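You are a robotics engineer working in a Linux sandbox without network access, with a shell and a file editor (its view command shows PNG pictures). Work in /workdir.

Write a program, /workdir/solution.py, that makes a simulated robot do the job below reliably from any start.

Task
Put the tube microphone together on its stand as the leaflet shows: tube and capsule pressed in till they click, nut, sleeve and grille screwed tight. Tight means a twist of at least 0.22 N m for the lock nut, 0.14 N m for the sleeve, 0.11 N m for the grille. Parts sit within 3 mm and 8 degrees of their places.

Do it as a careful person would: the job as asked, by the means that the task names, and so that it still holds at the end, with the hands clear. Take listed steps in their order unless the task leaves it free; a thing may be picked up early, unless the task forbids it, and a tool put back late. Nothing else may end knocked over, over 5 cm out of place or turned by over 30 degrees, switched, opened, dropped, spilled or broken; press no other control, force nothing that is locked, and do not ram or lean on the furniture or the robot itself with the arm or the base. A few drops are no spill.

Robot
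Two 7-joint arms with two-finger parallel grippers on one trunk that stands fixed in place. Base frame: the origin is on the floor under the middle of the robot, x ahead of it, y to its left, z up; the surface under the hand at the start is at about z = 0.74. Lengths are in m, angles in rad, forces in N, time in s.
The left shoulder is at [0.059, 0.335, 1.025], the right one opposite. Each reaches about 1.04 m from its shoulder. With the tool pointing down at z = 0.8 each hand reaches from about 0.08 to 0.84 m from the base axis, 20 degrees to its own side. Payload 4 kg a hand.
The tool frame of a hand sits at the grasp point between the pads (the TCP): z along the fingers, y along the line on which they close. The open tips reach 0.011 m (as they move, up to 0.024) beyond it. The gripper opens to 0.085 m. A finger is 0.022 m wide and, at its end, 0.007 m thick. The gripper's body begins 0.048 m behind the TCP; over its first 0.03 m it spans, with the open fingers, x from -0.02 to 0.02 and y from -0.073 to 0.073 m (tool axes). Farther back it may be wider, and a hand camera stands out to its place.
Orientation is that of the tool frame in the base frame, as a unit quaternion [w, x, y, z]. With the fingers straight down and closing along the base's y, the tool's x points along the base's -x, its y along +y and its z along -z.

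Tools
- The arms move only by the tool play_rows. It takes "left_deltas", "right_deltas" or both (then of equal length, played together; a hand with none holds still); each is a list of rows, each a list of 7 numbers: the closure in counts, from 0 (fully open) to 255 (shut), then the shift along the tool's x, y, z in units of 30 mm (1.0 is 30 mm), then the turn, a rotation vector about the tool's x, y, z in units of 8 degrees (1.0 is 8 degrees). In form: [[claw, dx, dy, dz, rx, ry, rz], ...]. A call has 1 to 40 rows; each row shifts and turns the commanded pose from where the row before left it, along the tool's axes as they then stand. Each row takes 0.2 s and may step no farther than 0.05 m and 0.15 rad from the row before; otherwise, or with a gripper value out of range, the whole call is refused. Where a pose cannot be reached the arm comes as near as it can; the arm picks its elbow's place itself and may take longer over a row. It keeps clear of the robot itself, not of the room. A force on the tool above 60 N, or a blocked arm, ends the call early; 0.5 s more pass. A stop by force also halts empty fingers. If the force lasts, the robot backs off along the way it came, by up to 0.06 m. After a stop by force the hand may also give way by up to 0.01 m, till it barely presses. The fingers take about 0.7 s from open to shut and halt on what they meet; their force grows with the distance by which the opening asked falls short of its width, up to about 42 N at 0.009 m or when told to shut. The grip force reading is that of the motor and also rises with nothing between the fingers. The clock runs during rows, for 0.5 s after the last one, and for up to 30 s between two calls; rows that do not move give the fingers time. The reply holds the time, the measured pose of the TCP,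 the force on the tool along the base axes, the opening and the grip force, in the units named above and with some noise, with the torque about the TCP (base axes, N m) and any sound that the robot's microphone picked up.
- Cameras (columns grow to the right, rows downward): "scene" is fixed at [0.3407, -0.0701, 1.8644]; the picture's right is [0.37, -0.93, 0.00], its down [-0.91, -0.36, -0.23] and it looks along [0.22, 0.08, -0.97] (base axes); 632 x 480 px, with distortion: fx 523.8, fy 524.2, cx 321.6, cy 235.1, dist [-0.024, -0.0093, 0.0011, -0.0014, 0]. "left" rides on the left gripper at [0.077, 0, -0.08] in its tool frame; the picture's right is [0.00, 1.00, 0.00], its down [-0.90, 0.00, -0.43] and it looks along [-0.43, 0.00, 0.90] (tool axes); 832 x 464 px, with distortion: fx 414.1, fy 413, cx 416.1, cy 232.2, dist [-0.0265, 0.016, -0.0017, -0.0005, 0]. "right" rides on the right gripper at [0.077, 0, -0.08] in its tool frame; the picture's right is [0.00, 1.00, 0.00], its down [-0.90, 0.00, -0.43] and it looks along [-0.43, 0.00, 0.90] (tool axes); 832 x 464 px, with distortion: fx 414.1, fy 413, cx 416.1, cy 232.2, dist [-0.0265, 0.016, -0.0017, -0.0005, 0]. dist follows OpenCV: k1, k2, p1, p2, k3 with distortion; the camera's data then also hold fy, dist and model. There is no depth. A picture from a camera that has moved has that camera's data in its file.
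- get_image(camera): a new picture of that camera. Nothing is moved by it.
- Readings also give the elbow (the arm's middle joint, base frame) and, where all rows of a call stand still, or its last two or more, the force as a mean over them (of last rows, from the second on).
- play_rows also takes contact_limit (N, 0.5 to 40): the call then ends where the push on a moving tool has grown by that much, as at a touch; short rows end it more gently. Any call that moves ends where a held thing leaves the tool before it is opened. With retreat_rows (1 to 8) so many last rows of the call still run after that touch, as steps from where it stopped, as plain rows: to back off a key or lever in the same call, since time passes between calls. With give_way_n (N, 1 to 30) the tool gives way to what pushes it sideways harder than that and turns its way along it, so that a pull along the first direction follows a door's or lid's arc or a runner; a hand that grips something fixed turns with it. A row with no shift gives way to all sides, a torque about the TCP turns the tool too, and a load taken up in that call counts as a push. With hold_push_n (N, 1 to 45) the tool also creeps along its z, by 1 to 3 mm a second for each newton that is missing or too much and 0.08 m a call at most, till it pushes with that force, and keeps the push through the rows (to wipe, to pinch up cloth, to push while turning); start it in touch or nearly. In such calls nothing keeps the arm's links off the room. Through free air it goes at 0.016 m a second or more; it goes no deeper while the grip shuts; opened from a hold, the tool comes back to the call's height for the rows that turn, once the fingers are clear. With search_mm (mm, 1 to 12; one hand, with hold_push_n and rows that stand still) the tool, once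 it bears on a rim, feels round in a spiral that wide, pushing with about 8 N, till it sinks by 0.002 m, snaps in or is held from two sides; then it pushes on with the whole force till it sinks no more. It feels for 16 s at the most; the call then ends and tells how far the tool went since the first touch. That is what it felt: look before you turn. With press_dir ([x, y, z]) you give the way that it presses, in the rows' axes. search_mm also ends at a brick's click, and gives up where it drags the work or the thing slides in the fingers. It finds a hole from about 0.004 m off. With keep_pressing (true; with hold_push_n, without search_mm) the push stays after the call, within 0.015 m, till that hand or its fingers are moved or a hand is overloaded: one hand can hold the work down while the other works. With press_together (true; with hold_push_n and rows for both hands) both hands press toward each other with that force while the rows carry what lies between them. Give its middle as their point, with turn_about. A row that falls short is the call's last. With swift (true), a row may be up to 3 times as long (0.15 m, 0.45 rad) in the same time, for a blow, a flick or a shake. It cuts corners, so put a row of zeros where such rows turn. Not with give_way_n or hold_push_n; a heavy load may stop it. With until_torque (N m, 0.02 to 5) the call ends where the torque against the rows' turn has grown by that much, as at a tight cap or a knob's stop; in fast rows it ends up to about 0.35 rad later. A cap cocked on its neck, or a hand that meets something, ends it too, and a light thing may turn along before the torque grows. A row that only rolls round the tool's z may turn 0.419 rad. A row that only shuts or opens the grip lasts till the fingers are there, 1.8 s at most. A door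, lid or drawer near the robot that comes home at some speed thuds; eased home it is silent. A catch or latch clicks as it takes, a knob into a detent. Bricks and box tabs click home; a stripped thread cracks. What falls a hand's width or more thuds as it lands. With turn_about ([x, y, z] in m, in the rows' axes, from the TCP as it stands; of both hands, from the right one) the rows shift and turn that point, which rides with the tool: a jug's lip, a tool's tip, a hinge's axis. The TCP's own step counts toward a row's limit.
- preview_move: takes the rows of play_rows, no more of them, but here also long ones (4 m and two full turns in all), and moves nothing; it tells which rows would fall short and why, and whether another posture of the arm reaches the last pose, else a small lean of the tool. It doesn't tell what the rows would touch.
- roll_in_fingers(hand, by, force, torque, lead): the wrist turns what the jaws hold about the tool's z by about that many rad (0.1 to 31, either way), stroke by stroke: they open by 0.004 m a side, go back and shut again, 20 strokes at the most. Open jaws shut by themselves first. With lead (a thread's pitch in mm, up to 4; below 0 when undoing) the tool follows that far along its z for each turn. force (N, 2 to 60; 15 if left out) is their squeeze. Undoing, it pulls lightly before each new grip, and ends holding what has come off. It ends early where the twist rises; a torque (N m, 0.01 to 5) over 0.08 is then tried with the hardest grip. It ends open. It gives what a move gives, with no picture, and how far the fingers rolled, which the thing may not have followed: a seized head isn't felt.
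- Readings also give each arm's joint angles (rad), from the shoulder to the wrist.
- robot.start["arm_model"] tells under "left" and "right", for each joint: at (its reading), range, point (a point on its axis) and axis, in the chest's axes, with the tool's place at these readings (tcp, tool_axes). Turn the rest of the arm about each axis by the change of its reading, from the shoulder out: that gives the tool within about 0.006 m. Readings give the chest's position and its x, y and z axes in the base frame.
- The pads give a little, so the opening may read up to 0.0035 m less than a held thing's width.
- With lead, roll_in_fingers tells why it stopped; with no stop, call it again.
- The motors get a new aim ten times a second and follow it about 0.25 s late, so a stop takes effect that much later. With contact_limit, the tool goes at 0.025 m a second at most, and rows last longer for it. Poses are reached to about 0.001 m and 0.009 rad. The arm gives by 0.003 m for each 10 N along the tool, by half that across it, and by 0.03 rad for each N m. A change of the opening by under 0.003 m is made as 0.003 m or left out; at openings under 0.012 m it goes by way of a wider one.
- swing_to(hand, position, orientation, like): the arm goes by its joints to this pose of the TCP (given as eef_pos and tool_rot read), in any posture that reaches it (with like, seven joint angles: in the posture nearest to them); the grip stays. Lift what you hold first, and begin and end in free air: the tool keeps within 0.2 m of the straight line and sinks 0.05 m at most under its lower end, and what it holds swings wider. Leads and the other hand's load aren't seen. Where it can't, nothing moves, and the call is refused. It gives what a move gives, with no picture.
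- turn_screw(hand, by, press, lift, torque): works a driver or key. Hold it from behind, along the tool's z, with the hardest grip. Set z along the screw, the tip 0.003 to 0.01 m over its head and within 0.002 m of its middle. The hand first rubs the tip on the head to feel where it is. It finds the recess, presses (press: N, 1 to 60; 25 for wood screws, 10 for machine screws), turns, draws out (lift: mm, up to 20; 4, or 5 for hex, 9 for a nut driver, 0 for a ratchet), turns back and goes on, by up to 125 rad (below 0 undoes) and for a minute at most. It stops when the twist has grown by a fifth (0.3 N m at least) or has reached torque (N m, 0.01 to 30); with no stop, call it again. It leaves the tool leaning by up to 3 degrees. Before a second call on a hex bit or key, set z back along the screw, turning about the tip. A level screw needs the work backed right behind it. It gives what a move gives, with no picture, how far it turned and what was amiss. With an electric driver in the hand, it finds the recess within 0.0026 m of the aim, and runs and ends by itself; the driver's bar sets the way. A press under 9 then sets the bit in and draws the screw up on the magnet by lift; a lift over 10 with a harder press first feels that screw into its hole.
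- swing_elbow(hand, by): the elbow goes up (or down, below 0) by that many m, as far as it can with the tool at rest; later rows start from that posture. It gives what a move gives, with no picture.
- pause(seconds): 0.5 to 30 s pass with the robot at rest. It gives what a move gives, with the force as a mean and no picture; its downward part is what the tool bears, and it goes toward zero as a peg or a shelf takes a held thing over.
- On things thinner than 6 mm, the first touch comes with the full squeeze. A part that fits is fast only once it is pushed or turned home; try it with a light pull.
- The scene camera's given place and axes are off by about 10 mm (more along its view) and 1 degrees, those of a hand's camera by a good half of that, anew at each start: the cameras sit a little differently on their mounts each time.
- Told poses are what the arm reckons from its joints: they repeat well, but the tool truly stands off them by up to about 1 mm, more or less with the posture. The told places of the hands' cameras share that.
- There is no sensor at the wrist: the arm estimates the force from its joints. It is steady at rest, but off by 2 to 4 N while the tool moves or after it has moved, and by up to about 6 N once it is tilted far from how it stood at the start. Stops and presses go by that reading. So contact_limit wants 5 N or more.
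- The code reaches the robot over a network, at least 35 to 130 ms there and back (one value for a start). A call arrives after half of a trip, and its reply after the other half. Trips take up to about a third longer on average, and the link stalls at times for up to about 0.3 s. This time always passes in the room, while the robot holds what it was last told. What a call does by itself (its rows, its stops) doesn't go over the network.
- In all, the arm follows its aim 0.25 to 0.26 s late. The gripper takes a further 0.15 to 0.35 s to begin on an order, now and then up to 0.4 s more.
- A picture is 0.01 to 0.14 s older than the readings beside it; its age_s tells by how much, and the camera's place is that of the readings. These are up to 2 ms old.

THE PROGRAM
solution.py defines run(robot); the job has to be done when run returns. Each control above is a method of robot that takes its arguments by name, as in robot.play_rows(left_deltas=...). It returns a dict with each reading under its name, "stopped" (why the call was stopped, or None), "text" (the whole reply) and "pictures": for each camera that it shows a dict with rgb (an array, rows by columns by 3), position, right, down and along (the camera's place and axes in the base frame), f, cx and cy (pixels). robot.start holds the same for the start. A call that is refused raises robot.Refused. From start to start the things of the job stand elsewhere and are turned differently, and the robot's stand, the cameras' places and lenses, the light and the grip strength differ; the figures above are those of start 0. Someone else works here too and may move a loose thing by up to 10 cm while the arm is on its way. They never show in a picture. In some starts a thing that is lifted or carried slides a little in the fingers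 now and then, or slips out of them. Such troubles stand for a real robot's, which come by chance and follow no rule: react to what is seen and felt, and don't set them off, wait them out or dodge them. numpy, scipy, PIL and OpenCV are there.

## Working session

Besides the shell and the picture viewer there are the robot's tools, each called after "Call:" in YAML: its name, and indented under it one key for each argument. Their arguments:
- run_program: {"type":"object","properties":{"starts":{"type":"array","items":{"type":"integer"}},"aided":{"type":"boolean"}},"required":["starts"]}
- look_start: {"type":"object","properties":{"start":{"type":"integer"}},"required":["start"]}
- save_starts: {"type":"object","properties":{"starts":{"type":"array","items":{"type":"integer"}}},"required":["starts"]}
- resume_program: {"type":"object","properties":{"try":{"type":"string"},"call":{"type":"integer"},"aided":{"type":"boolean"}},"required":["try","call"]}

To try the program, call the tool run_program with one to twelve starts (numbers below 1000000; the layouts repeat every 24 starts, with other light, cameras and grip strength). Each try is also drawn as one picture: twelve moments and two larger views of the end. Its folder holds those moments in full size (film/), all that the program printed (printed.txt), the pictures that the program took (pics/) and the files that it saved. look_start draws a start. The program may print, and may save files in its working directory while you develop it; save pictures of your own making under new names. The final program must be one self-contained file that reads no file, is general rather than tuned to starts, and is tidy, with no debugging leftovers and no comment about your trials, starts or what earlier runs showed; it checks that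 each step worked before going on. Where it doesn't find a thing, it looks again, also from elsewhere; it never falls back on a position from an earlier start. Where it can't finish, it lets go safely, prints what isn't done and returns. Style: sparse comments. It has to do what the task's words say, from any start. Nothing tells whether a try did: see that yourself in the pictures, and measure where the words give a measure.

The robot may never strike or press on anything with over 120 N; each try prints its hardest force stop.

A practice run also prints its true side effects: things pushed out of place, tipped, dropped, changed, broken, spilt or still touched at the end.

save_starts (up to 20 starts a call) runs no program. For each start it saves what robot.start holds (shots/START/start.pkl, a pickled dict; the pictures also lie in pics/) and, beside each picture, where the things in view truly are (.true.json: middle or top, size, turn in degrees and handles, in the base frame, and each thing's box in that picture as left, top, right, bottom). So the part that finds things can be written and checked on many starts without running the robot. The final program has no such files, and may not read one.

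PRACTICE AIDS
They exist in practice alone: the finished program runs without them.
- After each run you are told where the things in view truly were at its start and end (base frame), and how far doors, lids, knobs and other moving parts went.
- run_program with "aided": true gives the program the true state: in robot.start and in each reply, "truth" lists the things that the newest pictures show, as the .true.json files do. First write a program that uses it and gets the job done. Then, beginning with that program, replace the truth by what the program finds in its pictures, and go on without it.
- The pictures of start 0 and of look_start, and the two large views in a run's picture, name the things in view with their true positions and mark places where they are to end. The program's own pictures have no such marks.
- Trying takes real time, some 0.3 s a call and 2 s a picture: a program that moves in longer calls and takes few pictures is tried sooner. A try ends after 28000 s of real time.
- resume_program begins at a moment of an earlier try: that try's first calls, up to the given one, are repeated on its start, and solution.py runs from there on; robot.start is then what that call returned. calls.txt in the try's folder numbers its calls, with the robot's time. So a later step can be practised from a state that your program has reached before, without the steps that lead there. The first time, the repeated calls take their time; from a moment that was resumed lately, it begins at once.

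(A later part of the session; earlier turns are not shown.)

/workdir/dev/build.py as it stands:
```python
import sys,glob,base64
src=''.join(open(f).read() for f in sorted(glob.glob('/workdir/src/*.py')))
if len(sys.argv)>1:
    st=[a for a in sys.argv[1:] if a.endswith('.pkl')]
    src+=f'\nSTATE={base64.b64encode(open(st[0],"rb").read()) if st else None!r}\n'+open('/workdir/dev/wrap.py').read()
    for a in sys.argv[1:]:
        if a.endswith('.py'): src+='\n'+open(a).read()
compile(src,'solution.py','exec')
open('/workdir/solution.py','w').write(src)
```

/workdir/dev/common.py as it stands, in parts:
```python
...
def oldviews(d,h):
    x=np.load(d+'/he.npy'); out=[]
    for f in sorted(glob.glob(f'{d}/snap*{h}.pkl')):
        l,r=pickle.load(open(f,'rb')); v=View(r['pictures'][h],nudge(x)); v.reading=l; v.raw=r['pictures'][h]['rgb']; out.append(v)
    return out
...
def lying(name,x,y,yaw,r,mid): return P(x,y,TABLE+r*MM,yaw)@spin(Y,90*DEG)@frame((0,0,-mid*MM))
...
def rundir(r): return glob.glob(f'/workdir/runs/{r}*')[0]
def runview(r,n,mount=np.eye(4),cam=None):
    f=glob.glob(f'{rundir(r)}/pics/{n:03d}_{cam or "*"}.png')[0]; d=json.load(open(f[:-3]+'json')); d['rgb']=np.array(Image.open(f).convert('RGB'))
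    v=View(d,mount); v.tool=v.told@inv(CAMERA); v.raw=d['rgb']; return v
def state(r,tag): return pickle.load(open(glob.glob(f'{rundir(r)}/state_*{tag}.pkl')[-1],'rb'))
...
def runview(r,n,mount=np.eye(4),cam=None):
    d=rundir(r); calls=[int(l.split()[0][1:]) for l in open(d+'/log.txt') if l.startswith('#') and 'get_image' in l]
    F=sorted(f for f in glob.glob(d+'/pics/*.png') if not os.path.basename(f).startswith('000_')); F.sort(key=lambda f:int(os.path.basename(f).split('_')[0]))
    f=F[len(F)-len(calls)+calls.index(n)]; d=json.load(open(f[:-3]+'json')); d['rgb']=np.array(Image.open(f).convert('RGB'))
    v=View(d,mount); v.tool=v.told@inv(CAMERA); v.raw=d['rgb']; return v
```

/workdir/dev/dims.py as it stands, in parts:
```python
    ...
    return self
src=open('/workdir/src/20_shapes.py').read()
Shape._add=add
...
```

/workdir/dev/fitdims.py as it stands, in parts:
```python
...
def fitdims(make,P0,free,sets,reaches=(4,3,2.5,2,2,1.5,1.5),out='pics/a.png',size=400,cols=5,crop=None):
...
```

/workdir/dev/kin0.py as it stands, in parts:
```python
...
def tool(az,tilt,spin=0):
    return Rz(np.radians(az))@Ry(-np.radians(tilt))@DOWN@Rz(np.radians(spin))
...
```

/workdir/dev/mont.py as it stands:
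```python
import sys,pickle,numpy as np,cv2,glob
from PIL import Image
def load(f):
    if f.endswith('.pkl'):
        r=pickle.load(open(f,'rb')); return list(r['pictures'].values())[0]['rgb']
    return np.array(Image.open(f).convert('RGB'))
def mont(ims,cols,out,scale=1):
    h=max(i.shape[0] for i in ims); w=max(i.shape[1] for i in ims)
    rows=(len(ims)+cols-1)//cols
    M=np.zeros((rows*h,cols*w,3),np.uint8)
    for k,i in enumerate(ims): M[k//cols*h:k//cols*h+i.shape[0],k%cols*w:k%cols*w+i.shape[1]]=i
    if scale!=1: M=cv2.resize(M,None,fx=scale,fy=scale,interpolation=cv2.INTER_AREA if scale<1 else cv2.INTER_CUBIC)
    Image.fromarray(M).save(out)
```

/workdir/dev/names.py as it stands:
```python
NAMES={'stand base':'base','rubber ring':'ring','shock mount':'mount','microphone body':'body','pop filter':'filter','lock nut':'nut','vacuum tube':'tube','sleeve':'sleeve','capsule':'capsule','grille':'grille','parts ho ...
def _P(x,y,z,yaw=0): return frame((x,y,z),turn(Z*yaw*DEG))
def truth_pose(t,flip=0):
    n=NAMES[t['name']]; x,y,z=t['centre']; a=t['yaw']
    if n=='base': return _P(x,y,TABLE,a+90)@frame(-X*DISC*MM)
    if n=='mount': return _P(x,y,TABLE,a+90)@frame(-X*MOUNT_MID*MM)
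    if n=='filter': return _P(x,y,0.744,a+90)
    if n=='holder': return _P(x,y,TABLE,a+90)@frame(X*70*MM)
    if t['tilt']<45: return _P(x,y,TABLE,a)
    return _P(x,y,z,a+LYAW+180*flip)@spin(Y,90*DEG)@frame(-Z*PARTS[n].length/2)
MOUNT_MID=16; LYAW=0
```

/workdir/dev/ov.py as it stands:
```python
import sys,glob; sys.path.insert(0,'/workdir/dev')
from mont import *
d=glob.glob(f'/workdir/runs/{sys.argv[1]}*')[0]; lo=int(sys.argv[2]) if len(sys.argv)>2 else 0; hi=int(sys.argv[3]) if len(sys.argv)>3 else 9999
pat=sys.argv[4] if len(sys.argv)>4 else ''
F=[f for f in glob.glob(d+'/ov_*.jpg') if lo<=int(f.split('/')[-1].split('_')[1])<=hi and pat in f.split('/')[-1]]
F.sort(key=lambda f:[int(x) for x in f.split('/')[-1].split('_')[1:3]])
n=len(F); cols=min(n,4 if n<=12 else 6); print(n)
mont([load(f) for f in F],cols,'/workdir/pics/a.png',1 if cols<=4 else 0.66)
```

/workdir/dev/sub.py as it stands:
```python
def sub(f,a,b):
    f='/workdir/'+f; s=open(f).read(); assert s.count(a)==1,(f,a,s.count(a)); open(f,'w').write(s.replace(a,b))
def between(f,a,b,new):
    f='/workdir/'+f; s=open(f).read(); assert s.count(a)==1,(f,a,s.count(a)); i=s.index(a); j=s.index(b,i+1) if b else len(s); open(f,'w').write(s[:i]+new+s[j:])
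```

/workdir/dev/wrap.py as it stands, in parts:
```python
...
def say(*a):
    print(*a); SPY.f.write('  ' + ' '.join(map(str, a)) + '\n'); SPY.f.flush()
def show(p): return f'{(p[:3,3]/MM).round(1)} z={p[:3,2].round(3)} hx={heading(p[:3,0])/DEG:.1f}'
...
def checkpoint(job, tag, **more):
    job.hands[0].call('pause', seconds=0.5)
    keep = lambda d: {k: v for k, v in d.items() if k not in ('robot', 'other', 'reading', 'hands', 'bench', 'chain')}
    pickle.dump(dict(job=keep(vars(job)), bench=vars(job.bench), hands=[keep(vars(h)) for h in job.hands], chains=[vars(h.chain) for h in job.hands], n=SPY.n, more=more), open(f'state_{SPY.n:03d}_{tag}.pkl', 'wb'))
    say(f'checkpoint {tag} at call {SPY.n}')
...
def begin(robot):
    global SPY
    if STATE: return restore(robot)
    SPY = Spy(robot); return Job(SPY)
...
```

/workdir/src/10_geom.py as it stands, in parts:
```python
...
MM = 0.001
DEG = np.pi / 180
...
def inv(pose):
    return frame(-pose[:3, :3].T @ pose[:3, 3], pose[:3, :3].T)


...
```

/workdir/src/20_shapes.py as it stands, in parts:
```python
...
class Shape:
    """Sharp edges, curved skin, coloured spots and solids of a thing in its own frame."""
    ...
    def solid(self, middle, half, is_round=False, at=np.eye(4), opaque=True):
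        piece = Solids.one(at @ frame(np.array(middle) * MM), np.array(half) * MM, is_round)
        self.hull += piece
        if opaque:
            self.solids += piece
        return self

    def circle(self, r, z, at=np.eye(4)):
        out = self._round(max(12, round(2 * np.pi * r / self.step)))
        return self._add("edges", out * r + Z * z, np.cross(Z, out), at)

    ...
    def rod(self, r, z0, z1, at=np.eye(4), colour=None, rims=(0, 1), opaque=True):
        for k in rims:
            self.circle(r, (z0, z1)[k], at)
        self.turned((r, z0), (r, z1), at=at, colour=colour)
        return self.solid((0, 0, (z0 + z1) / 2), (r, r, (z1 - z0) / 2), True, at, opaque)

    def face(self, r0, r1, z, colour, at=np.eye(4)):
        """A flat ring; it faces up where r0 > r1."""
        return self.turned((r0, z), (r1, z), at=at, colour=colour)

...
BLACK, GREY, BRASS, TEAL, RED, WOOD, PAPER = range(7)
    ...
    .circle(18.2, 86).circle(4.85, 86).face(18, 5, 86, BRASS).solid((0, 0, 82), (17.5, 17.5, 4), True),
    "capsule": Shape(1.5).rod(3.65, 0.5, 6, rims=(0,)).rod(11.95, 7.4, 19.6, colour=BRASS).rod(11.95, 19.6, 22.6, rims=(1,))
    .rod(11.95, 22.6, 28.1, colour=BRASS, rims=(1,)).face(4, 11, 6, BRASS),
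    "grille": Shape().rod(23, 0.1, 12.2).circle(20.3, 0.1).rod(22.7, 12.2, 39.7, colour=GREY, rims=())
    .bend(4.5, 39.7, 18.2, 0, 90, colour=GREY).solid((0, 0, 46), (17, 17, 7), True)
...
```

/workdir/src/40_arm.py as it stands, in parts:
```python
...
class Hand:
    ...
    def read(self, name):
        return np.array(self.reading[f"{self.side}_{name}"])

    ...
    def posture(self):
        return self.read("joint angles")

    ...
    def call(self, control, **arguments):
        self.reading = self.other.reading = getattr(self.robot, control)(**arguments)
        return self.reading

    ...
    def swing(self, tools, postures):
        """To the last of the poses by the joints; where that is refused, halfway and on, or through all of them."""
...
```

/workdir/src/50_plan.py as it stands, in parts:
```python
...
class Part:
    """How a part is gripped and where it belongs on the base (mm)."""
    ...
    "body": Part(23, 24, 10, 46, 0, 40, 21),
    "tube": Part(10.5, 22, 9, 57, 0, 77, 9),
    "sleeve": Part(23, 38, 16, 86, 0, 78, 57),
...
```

Call:
resume_program:
  try: "014_start18"
  call: 137
  aided: true

```text
start 18: the program ran to its end; ended at 1453 s after 201 calls; force stops 0; side effects: none; picture: runs/015_start18/film.png
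truly, at the start (base frame, m): stand base middle [0.481, 0.147, 0.768], turned 90.0 degrees; rubber ring middle [0.583, 0.336, 0.745], turned -36.0 degrees; shock mount middle [0.707, 0.264, 0.751], turned -177.0 degrees; microphone body middle [0.722, 0.466, 0.763], turned 0.0 degrees; pop filter middle [0.639, -0.171, 0.851], turned -77.0 degrees; lock nut middle [0.492, 0.519, 0.749], turned 47.0 degrees; vacuum tube middle [0.456, -0.269, 0.75], turned -164.0 degrees; sleeve middle [0.632, 0.021, 0.763], turned -127.0 degrees; capsule middle [0.716, 0.095, 0.752], turned 42.0 degrees; grille middle [0.44, -0.028, 0.763], turned 126.0 degrees; parts holder middle [0.571, -0.187, 0.752], turned -77.0 degrees
truly, at the end (base frame, m): stand base middle [0.482, 0.147, 0.768], turned 90.0 degrees; shock mount middle [0.479, 0.147, 0.787], turned 90.0 degrees; microphone body middle [0.494, 0.148, 0.803], turned 143.0 degrees; pop filter middle [0.557, 0.149, 0.865], turned -90.0 degrees; lock nut middle [0.43, 0.147, 0.797], turned 11.0 degrees; sleeve middle [0.494, 0.148, 0.861], turned -83.0 degrees; capsule middle [0.486, 0.081, 0.768], turned 164.0 degrees; grille middle [0.494, 0.148, 0.925], turned 4.0 degrees; microphone leaflet middle [0.884, 0.095, 0.873], turned -90.0 degrees; parts holder middle [0.57, -0.187, 0.752], turned -77.0 degrees
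; microphone body [0.494, 0.147, 0.803] yaw 89.0 tilt 0 ft [0.78, 0.826]; grille [0.494, 0.147, 0.927] yaw 5.0 tilt 0 ft [0.898, 0.956];
rolled 12.566 5 None 0.9435927022855047
TRUTH stand base [0.482, 0.147, 0.768] yaw 90.0 tilt 0 ft [0.74, 0.796]; microphone body [0.494, 0.147, 0.803] yaw 141.0 tilt 0 ft [0.78, 0.826]; grille [0.494, 0.147, 0.925] yaw 5.0 tilt 0 ft [0.896, 0.954];
rolled 12.566 5 None 0.9434927022855047
TRUTH stand base [0.482, 0.147, 0.768] yaw 90.0 tilt 0 ft [0.74, 0.796]; microphone body [0.494, 0.147, 0.803] yaw 142.0 tilt 0 ft [0.78, 0.826]; grille [0.494, 0.147, 0.925] yaw 4.0 tilt 0 ft [0.896, 0.954];
rolled 12.566 5 None 0.9453927022855048
TRUTH stand base [0.482, 0.147, 0.768] yaw 90.0 tilt 0 ft [0.74, 0.796]; microphone body [0.494, 0.147, 0.803] yaw 142.0 tilt 0 ft [0.78, 0.826]; grille [0.494, 0.147, 0.925] yaw 4.0 tilt 0 ft [0.896, 0.954];
rolled 12.566 5 None 0.9472927022855048
TRUTH stand base [0.482, 0.147, 0.768] yaw 90.0 tilt 0 ft [0.74, 0.796]; microphone body [0.494, 0.147, 0.803] yaw 143.0 tilt 0 ft [0.78, 0.826]; grille [0.494, 0.147, 0.925] yaw 4.0 tilt 0 ft [0.896, 0.954];
rolled 12.566 5 None 0.9488927022855048
TRUTH stand base [0.482, 0.147, 0.768] yaw 90.0 tilt 0 ft [0.74, 0.796]; microphone body [0.494, 0.148, 0.803] yaw 143.0 tilt 0 ft [0.78, 0.826]; grille [0.494, 0.148, 0.925] yaw 4.0 tilt 0 ft [0.896, 0.954];
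seen grille [ -0.   -0.8 155.7] z=[0.007 0.009 1.   ] hx=0.0 0.33
TRUTH stand base [0.482, 0.147, 0.768] yaw 90.0 tilt 0 ft [0.74, 0.796]; grille [0.494, 0.148, 0.925] yaw 4.0 tilt 0 ft [0.896, 0.954];
== filter 0.89 left 75
gripped [-91.   -0.2  36.8] z=[ 0.966  0.002 -0.257] hx=-93.8 | seen [-89.3  -0.1  35.6] z=[ 0.966 -0.    -0.257] hx=-94.0 0.31
held [-89.1  -0.1  35.2] z=[ 0.967 -0.    -0.256] hx=-94.0 0.0128
checkpoint hover_filter at call 330
lowered [-61.    0.   41.7] z=[-0.002 -0.004  1.   ] hx=-179.9 [0.4 2.5 0.4] ['stopped in row 4 (left hand): the force on the tool changed by as much as was asked; the c']
searched 9 [-61.9  -2.7  19.6] z=[-0.013 -0.022  1.   ] hx=-179.7 [0.3 1.8 1.2] ['the left tool went since the first touch: [0.0018, 0.0042, -0.0221]', 'stopped in row 3 (left hand): it sank and bears again, or is held from two sides; the comm']
seen filter [-60.8  -0.   15. ] z=[-0.009 -0.016  1.   ] hx=0.9 0.41
TRUTH stand base [0.482, 0.147, 0.768] yaw 90.0 tilt 0 ft [0.74, 0.796]; pop filter [0.557, 0.149, 0.865] yaw -90.0 tilt 2 ft [0.757, 0.973];
checkpoint set_filter at call 338
```

```bash
cd /workdir && cut -c1-260 runs/015_start18/printed.txt | grep -v checkpoint | sed 's/TRUTH stand base \[[^]]*\] yaw [0-9.]* tilt 0 ft \[0.74, 0.796\];/T/; s/stopped in row/row/; s/the force on the tool changed by as much as was asked; the c*/F/' | head -62
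```

```text
== tube 4.32 right 90
gripped [-33.   -0.1  16.4] z=[1.    0.004 0.001] hx=-147.6 | seen [-33.2  -0.   15.9] z=[1.    0.004 0.001] hx=-140.7 0.13
held [-33.2  -0.1  18.1] z=[ 0.998  0.003 -0.058] hx=-0.8 0.0204
lowered [-0.5 -0.1 80.8] z=[0.004 0.005 1.   ] hx=-104.9 [0.2 1.6 0.7] ['row 10 (right hand): the force on the tool changed by as much as was asked; the']
pressed 10 [-0.5 -0.2 80.9] z=[0.007 0.009 1.   ] hx=-105.0 [0.1 2.  1.9] ['row 9 (right hand): F']
pressed 15 [-0.3 -0.1 80.8] z=[0.002 0.005 1.   ] hx=-105.0 [-0.1  1.6  2.5] ['row 12 (right hand): the force on the tool changed by as much as was asked; the']
pressed 20 [-0.3  0.1 79.4] z=[0.004 0.01  1.   ] hx=-104.9 [ 0.5 -0.7  2. ] ['heard: snap', 'row 15 (right hand): the force on the tool changed by as much as was asked; the']
pressed 25 [-0.1 -0.2 79.5] z=[0.007 0.018 1.   ] hx=-104.7 [0.9 1.2 0.3] ['row 19 (right hand): the force on the tool changed by as much as was asked; the']
pressed 30 [-0.2 -0.7 79.5] z=[0.011 0.031 0.999] hx=-105.0 [0.5 0.8 1. ] ['row 22 (right hand): the force on the tool changed by as much as was asked; the']
pressed 35 [-1.5 -2.4 79.1] z=[0.023 0.071 0.997] hx=-104.6 [-1.7  0.5  1.5] ['row 27 (right hand): the force on the tool changed by as much as was asked; the']
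seen tube [-0.4  0.4 79.6] z=[-0.004  0.006  1.   ] hx=-0.0 0.38
T vacuum tube [0.496, 0.148, 0.848] yaw 176.0 tilt 0 ft [0.819, 0.876];
== sleeve 0.72 left 75
gripped [-50.9  -0.1  19.7] z=[ 0.966  0.003 -0.259] hx=0.0 | seen [-50.5  -0.   18.7] z=[ 0.966  0.002 -0.259] hx=0.0 0.39
held [-50.7   0.1  18.4] z=[ 0.967  0.    -0.255] hx=0.0 0.0456
lowered [-0.8 -0.9 80.3] z=[-0.     0.001  1.   ] hx=75.1 [-0.8  3.   3.3] ['row 36 (left hand): F']
seen sleeve [-0.6  0.8 79.8] z=[0.001 0.003 1.   ] hx=0.0 0.5
T sleeve [0.495, 0.148, 0.865] yaw 76.0 tilt 0 ft [0.822, 0.908];
rolled 13.788 5 None 0.9054844318093658
T microphone body [0.495, 0.148, 0.803] yaw 158.0 tilt 0 ft [0.78, 0.826]; sleeve [0.495, 0.148, 0.864] yaw 6.0 tilt 0 ft [0.821, 0.907];
rolled 12.566 5 None 0.9057844318093659
T microphone body [0.495, 0.148, 0.803] yaw 43.0 tilt 0 ft [0.78, 0.826]; sleeve [0.495, 0.148, 0.863] yaw 5.0 tilt 0 ft [0.82, 0.906];
rolled 12.566 5 None 0.9069844318093658
T microphone body [0.495, 0.148, 0.803] yaw -40.0 tilt 0 ft [0.78, 0.826]; sleeve [0.495, 0.148, 0.862] yaw 4.0 tilt 0 ft [0.819, 0.905];
rolled 12.566 5 None 0.9110844318093658
T microphone body [0.494, 0.148, 0.803] yaw -133.0 tilt 0 ft [0.78, 0.826]; sleeve [0.494, 0.148, 0.861] yaw 3.0 tilt 0 ft [0.818, 0.904];
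rolled 12.566 5 None 0.9131844318093658
T microphone body [0.495, 0.148, 0.803] yaw -135.0 tilt 0 ft [0.78, 0.826]; sleeve [0.495, 0.148, 0.861] yaw 0.0 tilt 0 ft [0.818, 0.904];
rolled 12.392 5 None 0.9193844318093658
T microphone body [0.494, 0.147, 0.803] yaw -125.0 tilt 0 ft [0.78, 0.826]; sleeve [0.494, 0.147, 0.861] yaw 10.0 tilt 0 ft [0.818, 0.904];
seen sleeve [ 0.9  0.  77.1] z=[-0.002  0.005  1.   ] hx=-0.0 0.33
T sleeve [0.494, 0.147, 0.861] yaw 10.0 tilt 0 ft [0.818, 0.904];
== capsule 1.15 left 75
gripped [-21.1  -0.   22.8] z=[ 0.966  0.001 -0.259] hx=0.0 | seen [-24.9  -0.   26.5] z=[ 0.966  0.001 -0.259] hx=0.0 0.36
held [-23.5  -0.   24.9] z=[ 0.966  0.001 -0.26 ] hx=0.0 0.024
lowered [ -0.2   0.6 158.7] z=[-0.001 -0.009  1.   ] hx=75.0 [0.6 3.4 1.5] ['row 10 (left hand): F']
pressed 10 [ -0.3   0.4 158.6] z=[-0.    -0.004  1.   ] hx=74.8 [1.  3.8 1.4] ['row 7 (left hand): F']
pressed 15 [ -0.2   0.1 158.6] z=[-0.    -0.002  1.   ] hx=74.7 [0.1 2.  1.1] ['row 10 (left hand): F']
pressed 20 [ -0.5   0.6 158.7] z=[ 0.003 -0.008  1.   ] hx=74.8 [1.7 2.6 0.3] ['row 12 (left hand): F']
pressed 25 [ -0.6   0.5 158.6] z=[ 0.005 -0.008  1.   ] hx=74.6 [0.1 2.8 1. ] ['row 14 (left hand): F']
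pressed 30 [ -0.9   0.2 158.5] z=[ 0.007 -0.006  1.   ] hx=74.9 [0.6 2.5 2.3] ['row 19 (left hand): F']
pressed 35 [ -0.4   0.5 155.2] z=[ 0.001 -0.011  1.   ] hx=74.6 [1.4 2.9 1.8] ['row 23 (left hand): F']
seen capsule [  0.6  -0.1 157.5] z=[ 0.007 -0.002  1.   ] hx=0.0 0.05
T capsule [0.486, 0.081, 0.768] yaw 164.0 tilt 89 ft [0.751, 0.785];
== grille 0.81 left 75
gripped [-21.8   0.   11.9] z=[ 0.966 -0.003 -0.26 ] hx=-0.2 | seen [-21.2   0.   11.5] z=[ 0.966 -0.001 -0.26 ] hx=-0.3 0.37
held [-21.2   0.1  11.3] z=[ 0.966 -0.001 -0.26 ] hx=-0.3 0.0456
lowered [  0.1   0.6 157.7] z=[0.002 0.004 1.   ] hx=75.2 [0.4 2.6 1.4] ['row 26 (left hand): F']
seen grille [  0.1   1.2 157.2] z=[0.004 0.012 1.   ] hx=0.0 0.52
T grille [0.494, 0.147, 0.929] yaw 76.0 tilt 0 ft [0.9, 0.958];
rolled 13.788 5 None 0.9436927022855047
T microphone body [0.494, 0.147, 0.803] yaw 89.0 tilt 0 ft [0.78, 0.826]; grille [0.494, 0.147, 0.927] yaw 5.0 tilt 0 ft [0.898, 0.956];
rolled 12.566 5 None 0.9435927022855047
T microphone body [0.494, 0.147, 0.803] yaw 141.0 tilt 0 ft [0.78, 0.826]; grille [0.494, 0.147, 0.925] yaw 5.0 tilt 0 ft [0.896, 0.954];
rolled 12.566 5 None 0.9434927022855047
T microphone body [0.494, 0.147, 0.803] yaw 142.0 tilt 0 ft [0.78, 0.826]; grille [0.494, 0.147, 0.925] yaw 4.0 tilt 0 ft [0.896, 0.954];
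rolled 12.566 5 None 0.9453927022855048
T microphone body [0.494, 0.147, 0.803] yaw 142.0 tilt 0 ft [0.78, 0.826]; grille [0.494, 0.147, 0.925] yaw 4.0 tilt 0 ft [0.896, 0.954];
rolled 12.566 5 None 0.9472927022855048
T microphone body [0.494, 0.147, 0.803] yaw 143.0 tilt 0 ft [0.78, 0.826]; grille [0.494, 0.147, 0.925] yaw 4.0 tilt 0 ft [0.896, 0.954];
rolled 12.566 5 None 0.9488927022855048
T microphone body [0.494, 0.148, 0.803] yaw 143.0 tilt 0 ft [0.78, 0.826]; grille [0.494, 0.148, 0.925] yaw 4.0 tilt 0 ft [0.896, 0.954];
```

View /workdir/runs/015_start18/film.png

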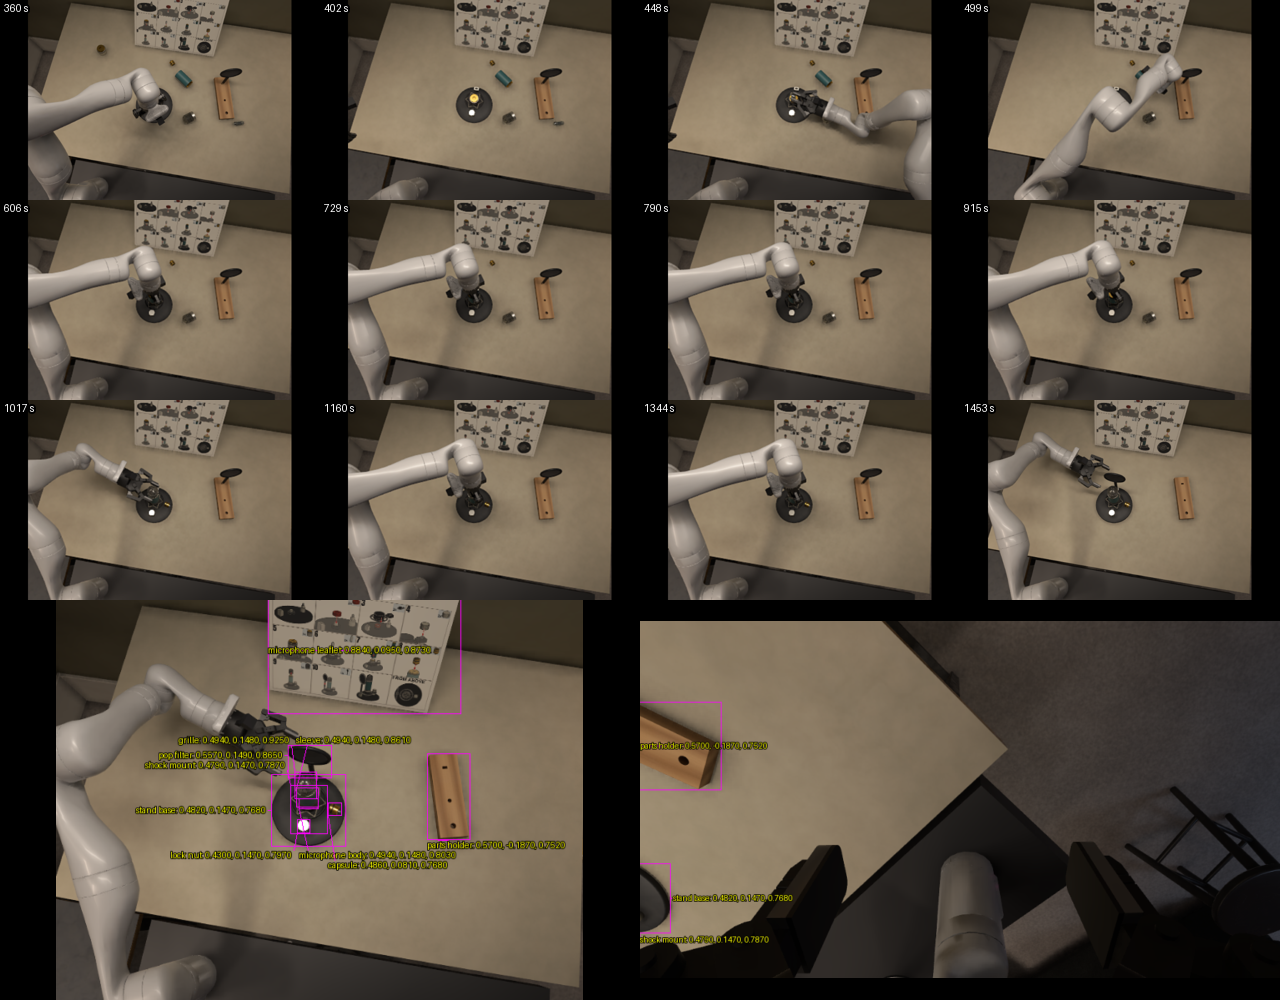

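```bash
cd /workdir && ls runs/015_start18 | grep -E 'state|capsule|grille|filter' | tr '\n' ' '; python3 dev/ov.py 015 0 999 capsule
```

```text
ov_230_026_capsule.jpg ov_232_027_capsule.jpg ov_237_028_capsule.jpg ov_237_029_capsule.jpg ov_243_030_capsule.jpg ov_243_031_capsule.jpg ov_245_033_capsule.jpg ov_245_034_capsule.jpg ov_258_036_capsule.jpg ov_265_037_grille.jpg ov_267_038_grille.jpg ov_272_039_grille.jpg ov_272_040_grille.jpg ov_277_041_grille.jpg ov_277_042_grille.jpg ov_279_044_grille.jpg ov_279_045_grille.jpg ov_287_047_grille.jpg ov_312_049_grille.jpg ov_316_050_filter.jpg ov_318_051_filter.jpg ov_323_052_filter.jpg ov_323_053_filter.jpg ov_326_054_filter.jpg ov_326_055_filter.jpg ov_328_057_filter.jpg ov_328_058_filter.jpg ov_336_060_filter.jpg state_160_hover_tube.pkl state_173_set_tube.pkl state_194_hover_sleeve.pkl state_201_set_sleeve.pkl state_212_screw_sleeve.pkl state_247_hover_capsule.pkl state_260_set_capsule.pkl state_282_hover_grille.pkl state_289_set_grille.pkl state_297_screw_grille.pkl state_330_hover_filter.pkl state_338_set_filter.pkl 9
```

View /workdir/pics/a.png

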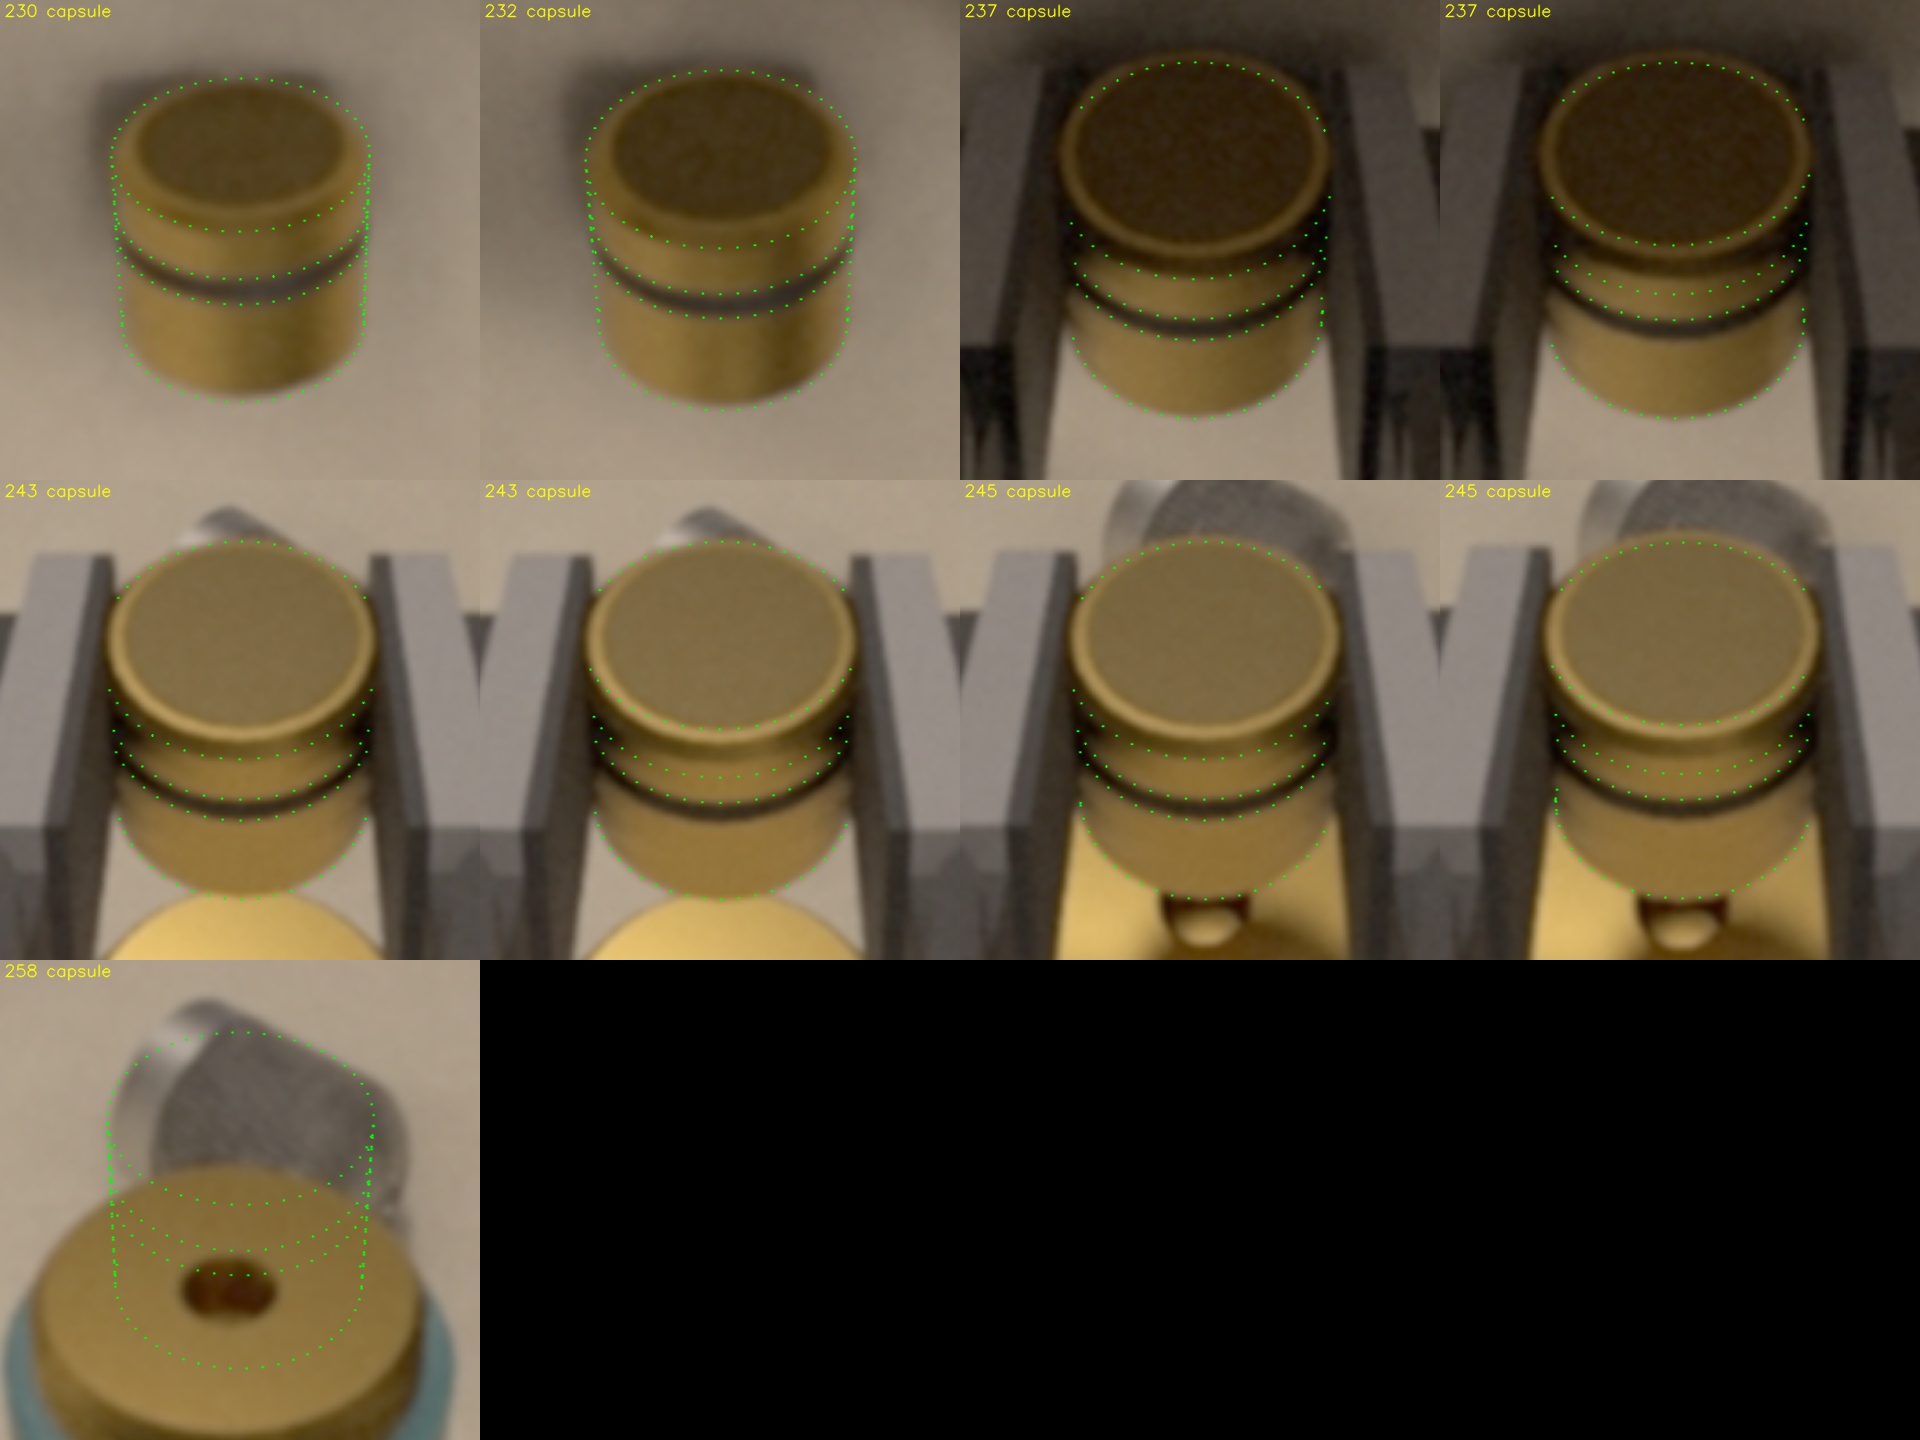

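```bash
cd /workdir && cat > /tmp/t.py <<'E'
exec(open('/workdir/dev/fitdims.py').read())
s=state('015','hover_capsule'); m=s['hands'][0]['mount']
def make(R,z0,b0,b1,z1,r2,r3,zt,rp,p0):
    return Shape(1.0).rod(rp,p0,6,rims=(0,)).rod(R,z0,b0).rod(R,b0,b1,rims=(1,)).rod(R,b1,z1,rims=(1,)).circle(r2,zt).circle(r3,zt).solid((0,0,z1),(r2-.3,r2-.3,zt-z1),True)
P0=dict(R=11.95,z0=7.4,b0=19.6,b1=22.6,z1=27.8,r2=11,r3=9.7,zt=29,rp=3.65,p0=.5)
V=[runview('015',n,m) for n in (230,232,237,243,245)]
Bv=oldviews('runs/006_start0','right')
import re
l=[l for l in open(rundir('015')+'/log.txt') if 'fit capsule' in l][1]; print(l)
v=[float(x) for x in re.findall(r'-?\d+\.?\d*',l)]; tab=lying('',v[0]*MM,v[1]*MM,np.degrees(np.arctan2(v[4],v[3])),12,0)
h=inv(V[2].tool)@tab; print(show(h))
ly=[.002,.002,.0001,.001,.001,.03]; fr=[.0005,.0005,.0005,.003,.003,.003]
sets=[(V[:2],tab,ly),(Bv[7:11],lying('',.541,-.2,71,12,14.5),ly)]+[([v],v.tool@h,fr) for v in V[2:]]
fitdims(make,P0,[k for k in P0 if k not in('zt',)],sets,cols=5,reaches=(3,2.5,2,2,1.5,1.5,1.5),size=380)
E
python3 /tmp/t.py; cp pics/a.png pics/b.png; python3 dev/ov.py 015 265 336 'i'
```

```text
  fit capsule [727.7 105.1 751. ] z=[-0.751 -0.661  0.   ] hx=-139.9 moved [ 0.35  0.36 -0.52] 0.1 sup 0.28

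[-21.64   0.6   21.85] z=[ 0.966  0.001 -0.258] hx=0.1
R=11.94(0.02) z0=7.94(0.07) b0=19.64(0.06) b1=22.40(0.07) z1=27.60(0.07) r2=10.91(0.03) r3=9.77(0.03) rp=3.71(0.10) p0=0.46(0.13)
    [727.36 104.58 751.61] z=[-0.756 -0.655 -0.002] hx=40.9 0.328
    [ 536.62 -213.31  752.54] z=[0.334 0.942 0.002] hx=71.5 0.269
    [728.49 104.96 750.9 ] z=[-0.752 -0.659 -0.002] hx=41.9 0.316
    [495.28 148.98 946.33] z=[-0.001  0.009  1.   ] hx=-104.9 0.401
    [495.2  149.45 920.33] z=[-0.003  0.006  1.   ] hx=-104.9 0.394
19
```

View /workdir/pics/b.png

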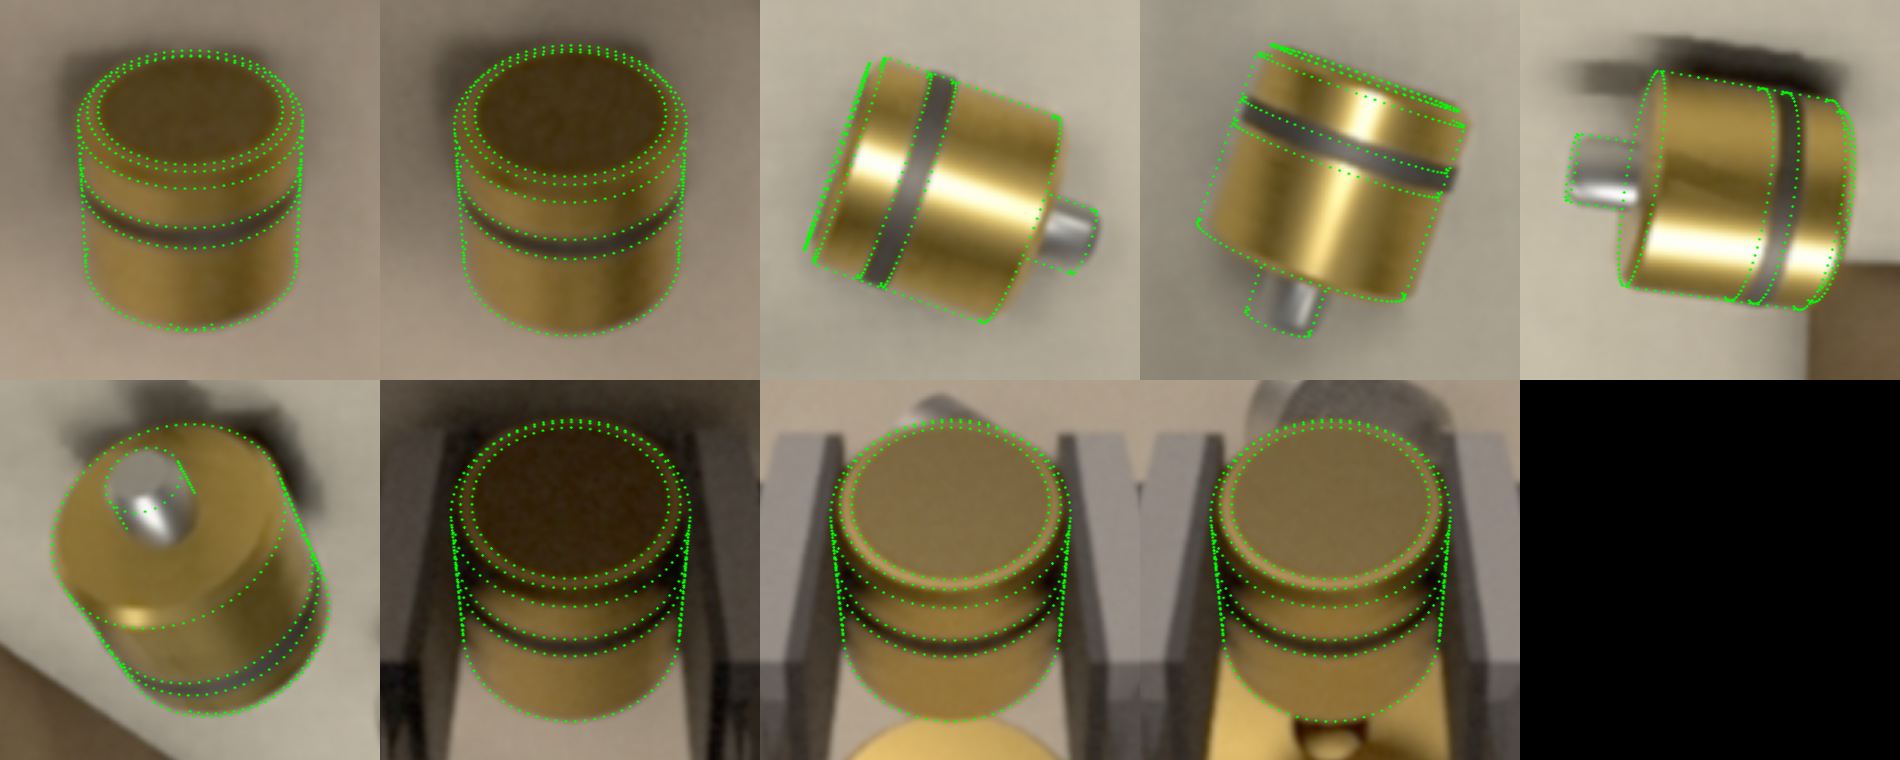

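View /workdir/pics/a.png

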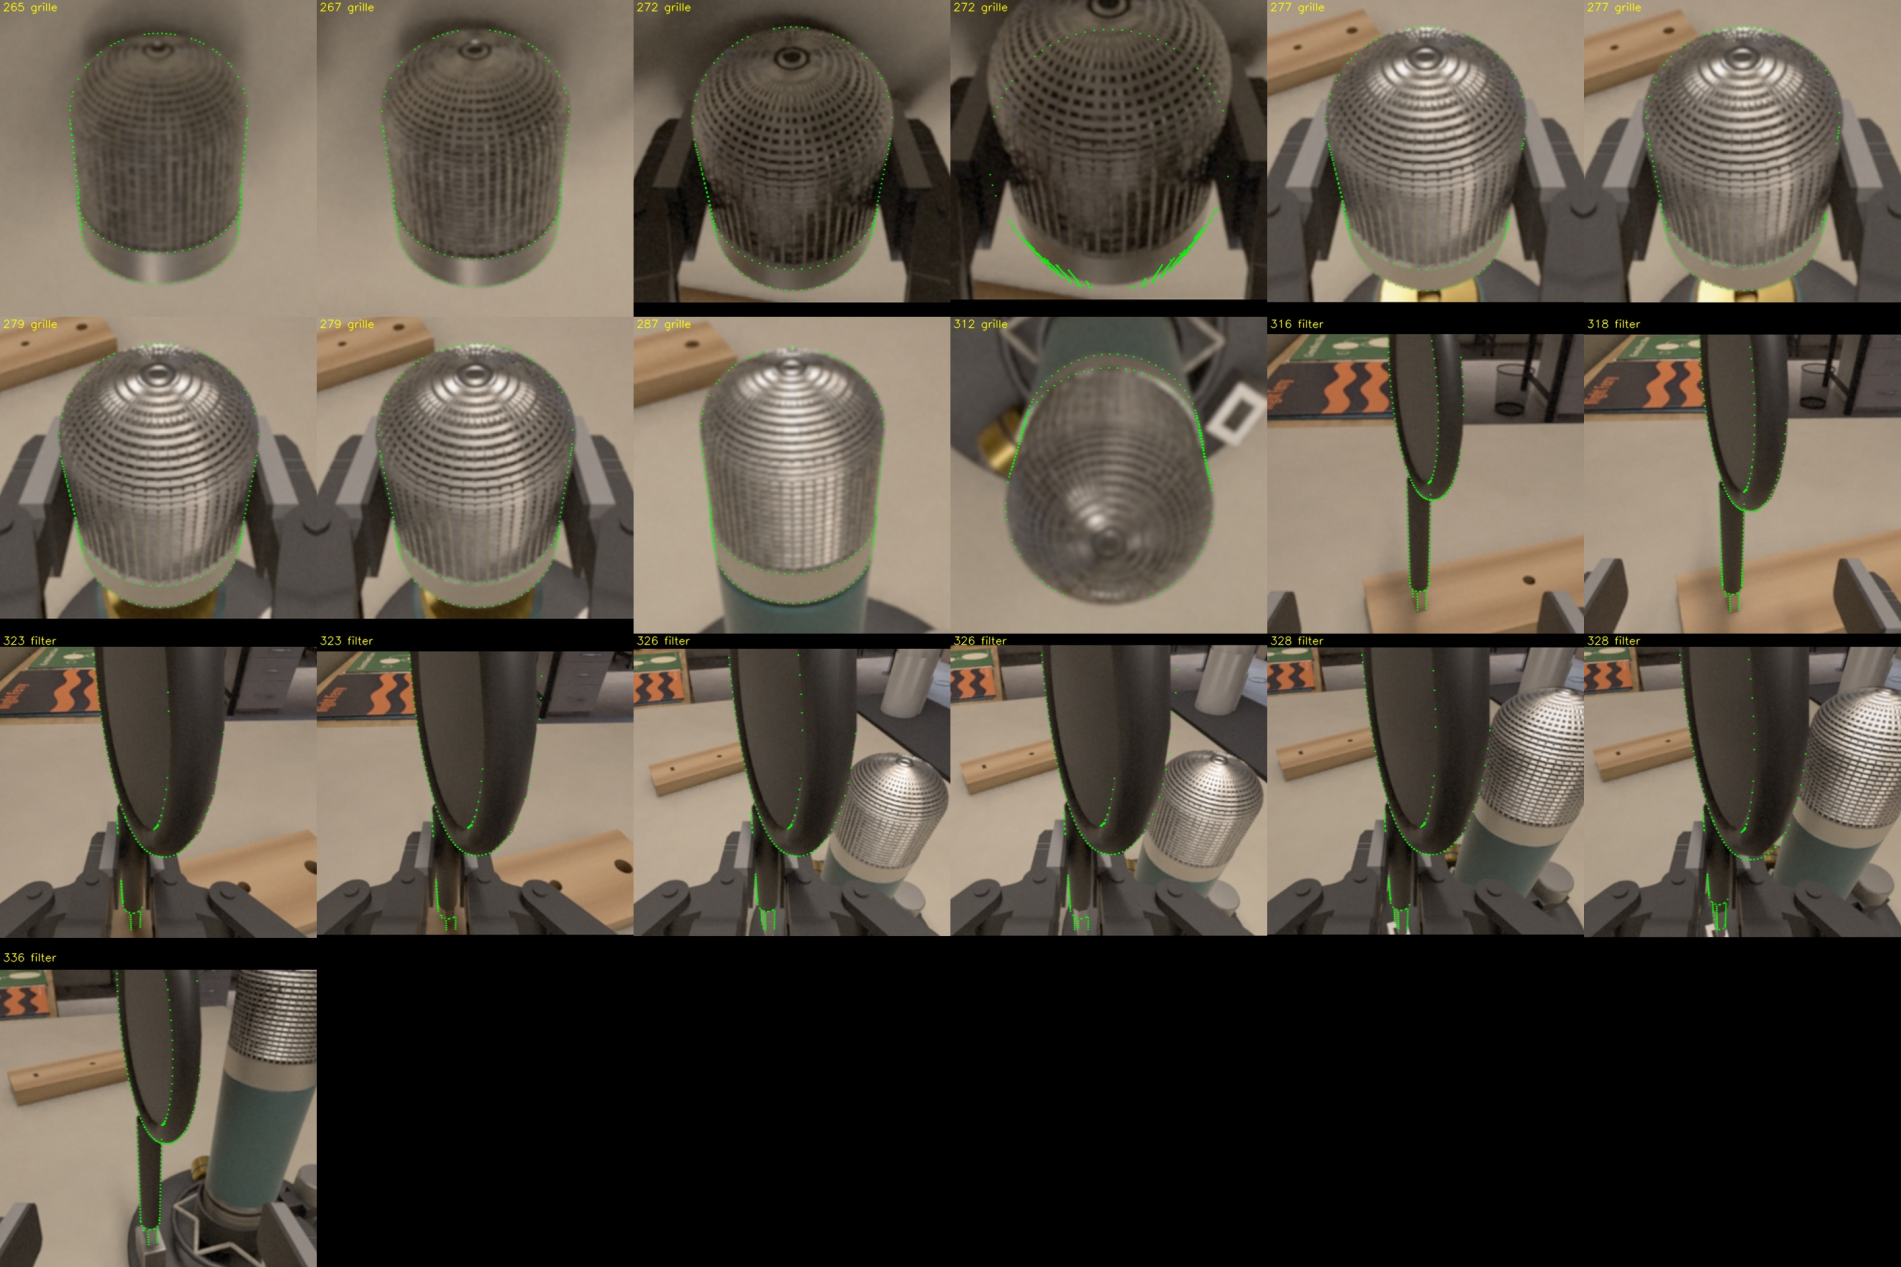

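```bash
cd /workdir && python3 - <<'E'
import sys; sys.path.insert(0,'dev')
from sub import *
between('src/20_shapes.py','    "capsule":','    "grille":','''    "capsule": Shape(1.2).rod(3.7, 0.5, 6, rims=(0,)).rod(11.95, 7.95, 19.65, colour=BRASS)
    .rod(11.95, 19.65, 22.4, rims=(1,)).rod(11.95, 22.4, 27.6, colour=BRASS, rims=(1,)).circle(10.9, 29).circle(9.77, 29)
    .face(4, 11, 6, BRASS).face(11, 0, 29, BRASS).solid((0, 0, 17.5), (10.6, 10.6, 11.5), True),
''')
sub('src/50_plan.py','Part(10.5, 22, 9, 57, 0, 77, 9)','Part(10.5, 22, 9, 57, 0, 79.5, 7)')
E
cat > dev/exp6.py <<'E'
def extra(r): return [l[:70] for l in r['text'].split('\n') if l and not l.startswith(('left_', 'right_', 'time', 'chest')) and 'joints' not in l]
def yaws(job):
    r = job.robot.get_image(camera='left'); T = r['truth']; T = T if isinstance(T, list) else T['things']
    d = {t['name'].split()[-1]: (t['yaw'], t['foot_top_z'][0]) for t in T}
    return f"body {d.get('body')} sleeve {d.get('sleeve')} base {d.get('base')} rel {(d['sleeve'][0] - d['body'][0]) % 360 if 'body' in d else None}"
def run(robot):
    job = begin(robot); hand = job.hands[0]
    say(hand.posture, hand.chain.limits[6], yaws(job))
    def rows(claw, n, rz=0, dz=0): return [[claw, 0, 0, dz, 0, 0, rz / (8 * DEG)]] * n
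    def play(r, **k):
        a = hand.call('play_rows', left_deltas=r, **k); say('   ', a['time'], a['left_eef_pos'], a['left_wrist_force'], a['left_wrist_torque'], round(hand.posture[6], 2), extra(a)); return a
    op = 90
    play(rows(op, 6, (-1.25 - hand.posture[6]) / 6))
    for k in range(12):
        play(rows(255, 1) + rows(255, 6, 0.41) + rows(op, 1) + rows(op, 6, -0.41), hold_push_n=10)
        say(k, yaws(job))
    for F in (5, 10, 20, 30):
        play(rows(255, 1) + rows(255, 8), hold_push_n=F)
        play(rows(255, 10, 0.06) + rows(255, 3), hold_push_n=F)
        say('F', F, yaws(job))
        play(rows(op, 1)); hand.swing([hand.pose], [hand.posture])
        play(rows(op, 3, -0.2))
        checkpoint(job, f'F{F}')
E
python3 dev/build.py runs/015_start18/state_212_screw_sleeve.pkl dev/names.py dev/exp6.py && echo built
```

```text
built
```

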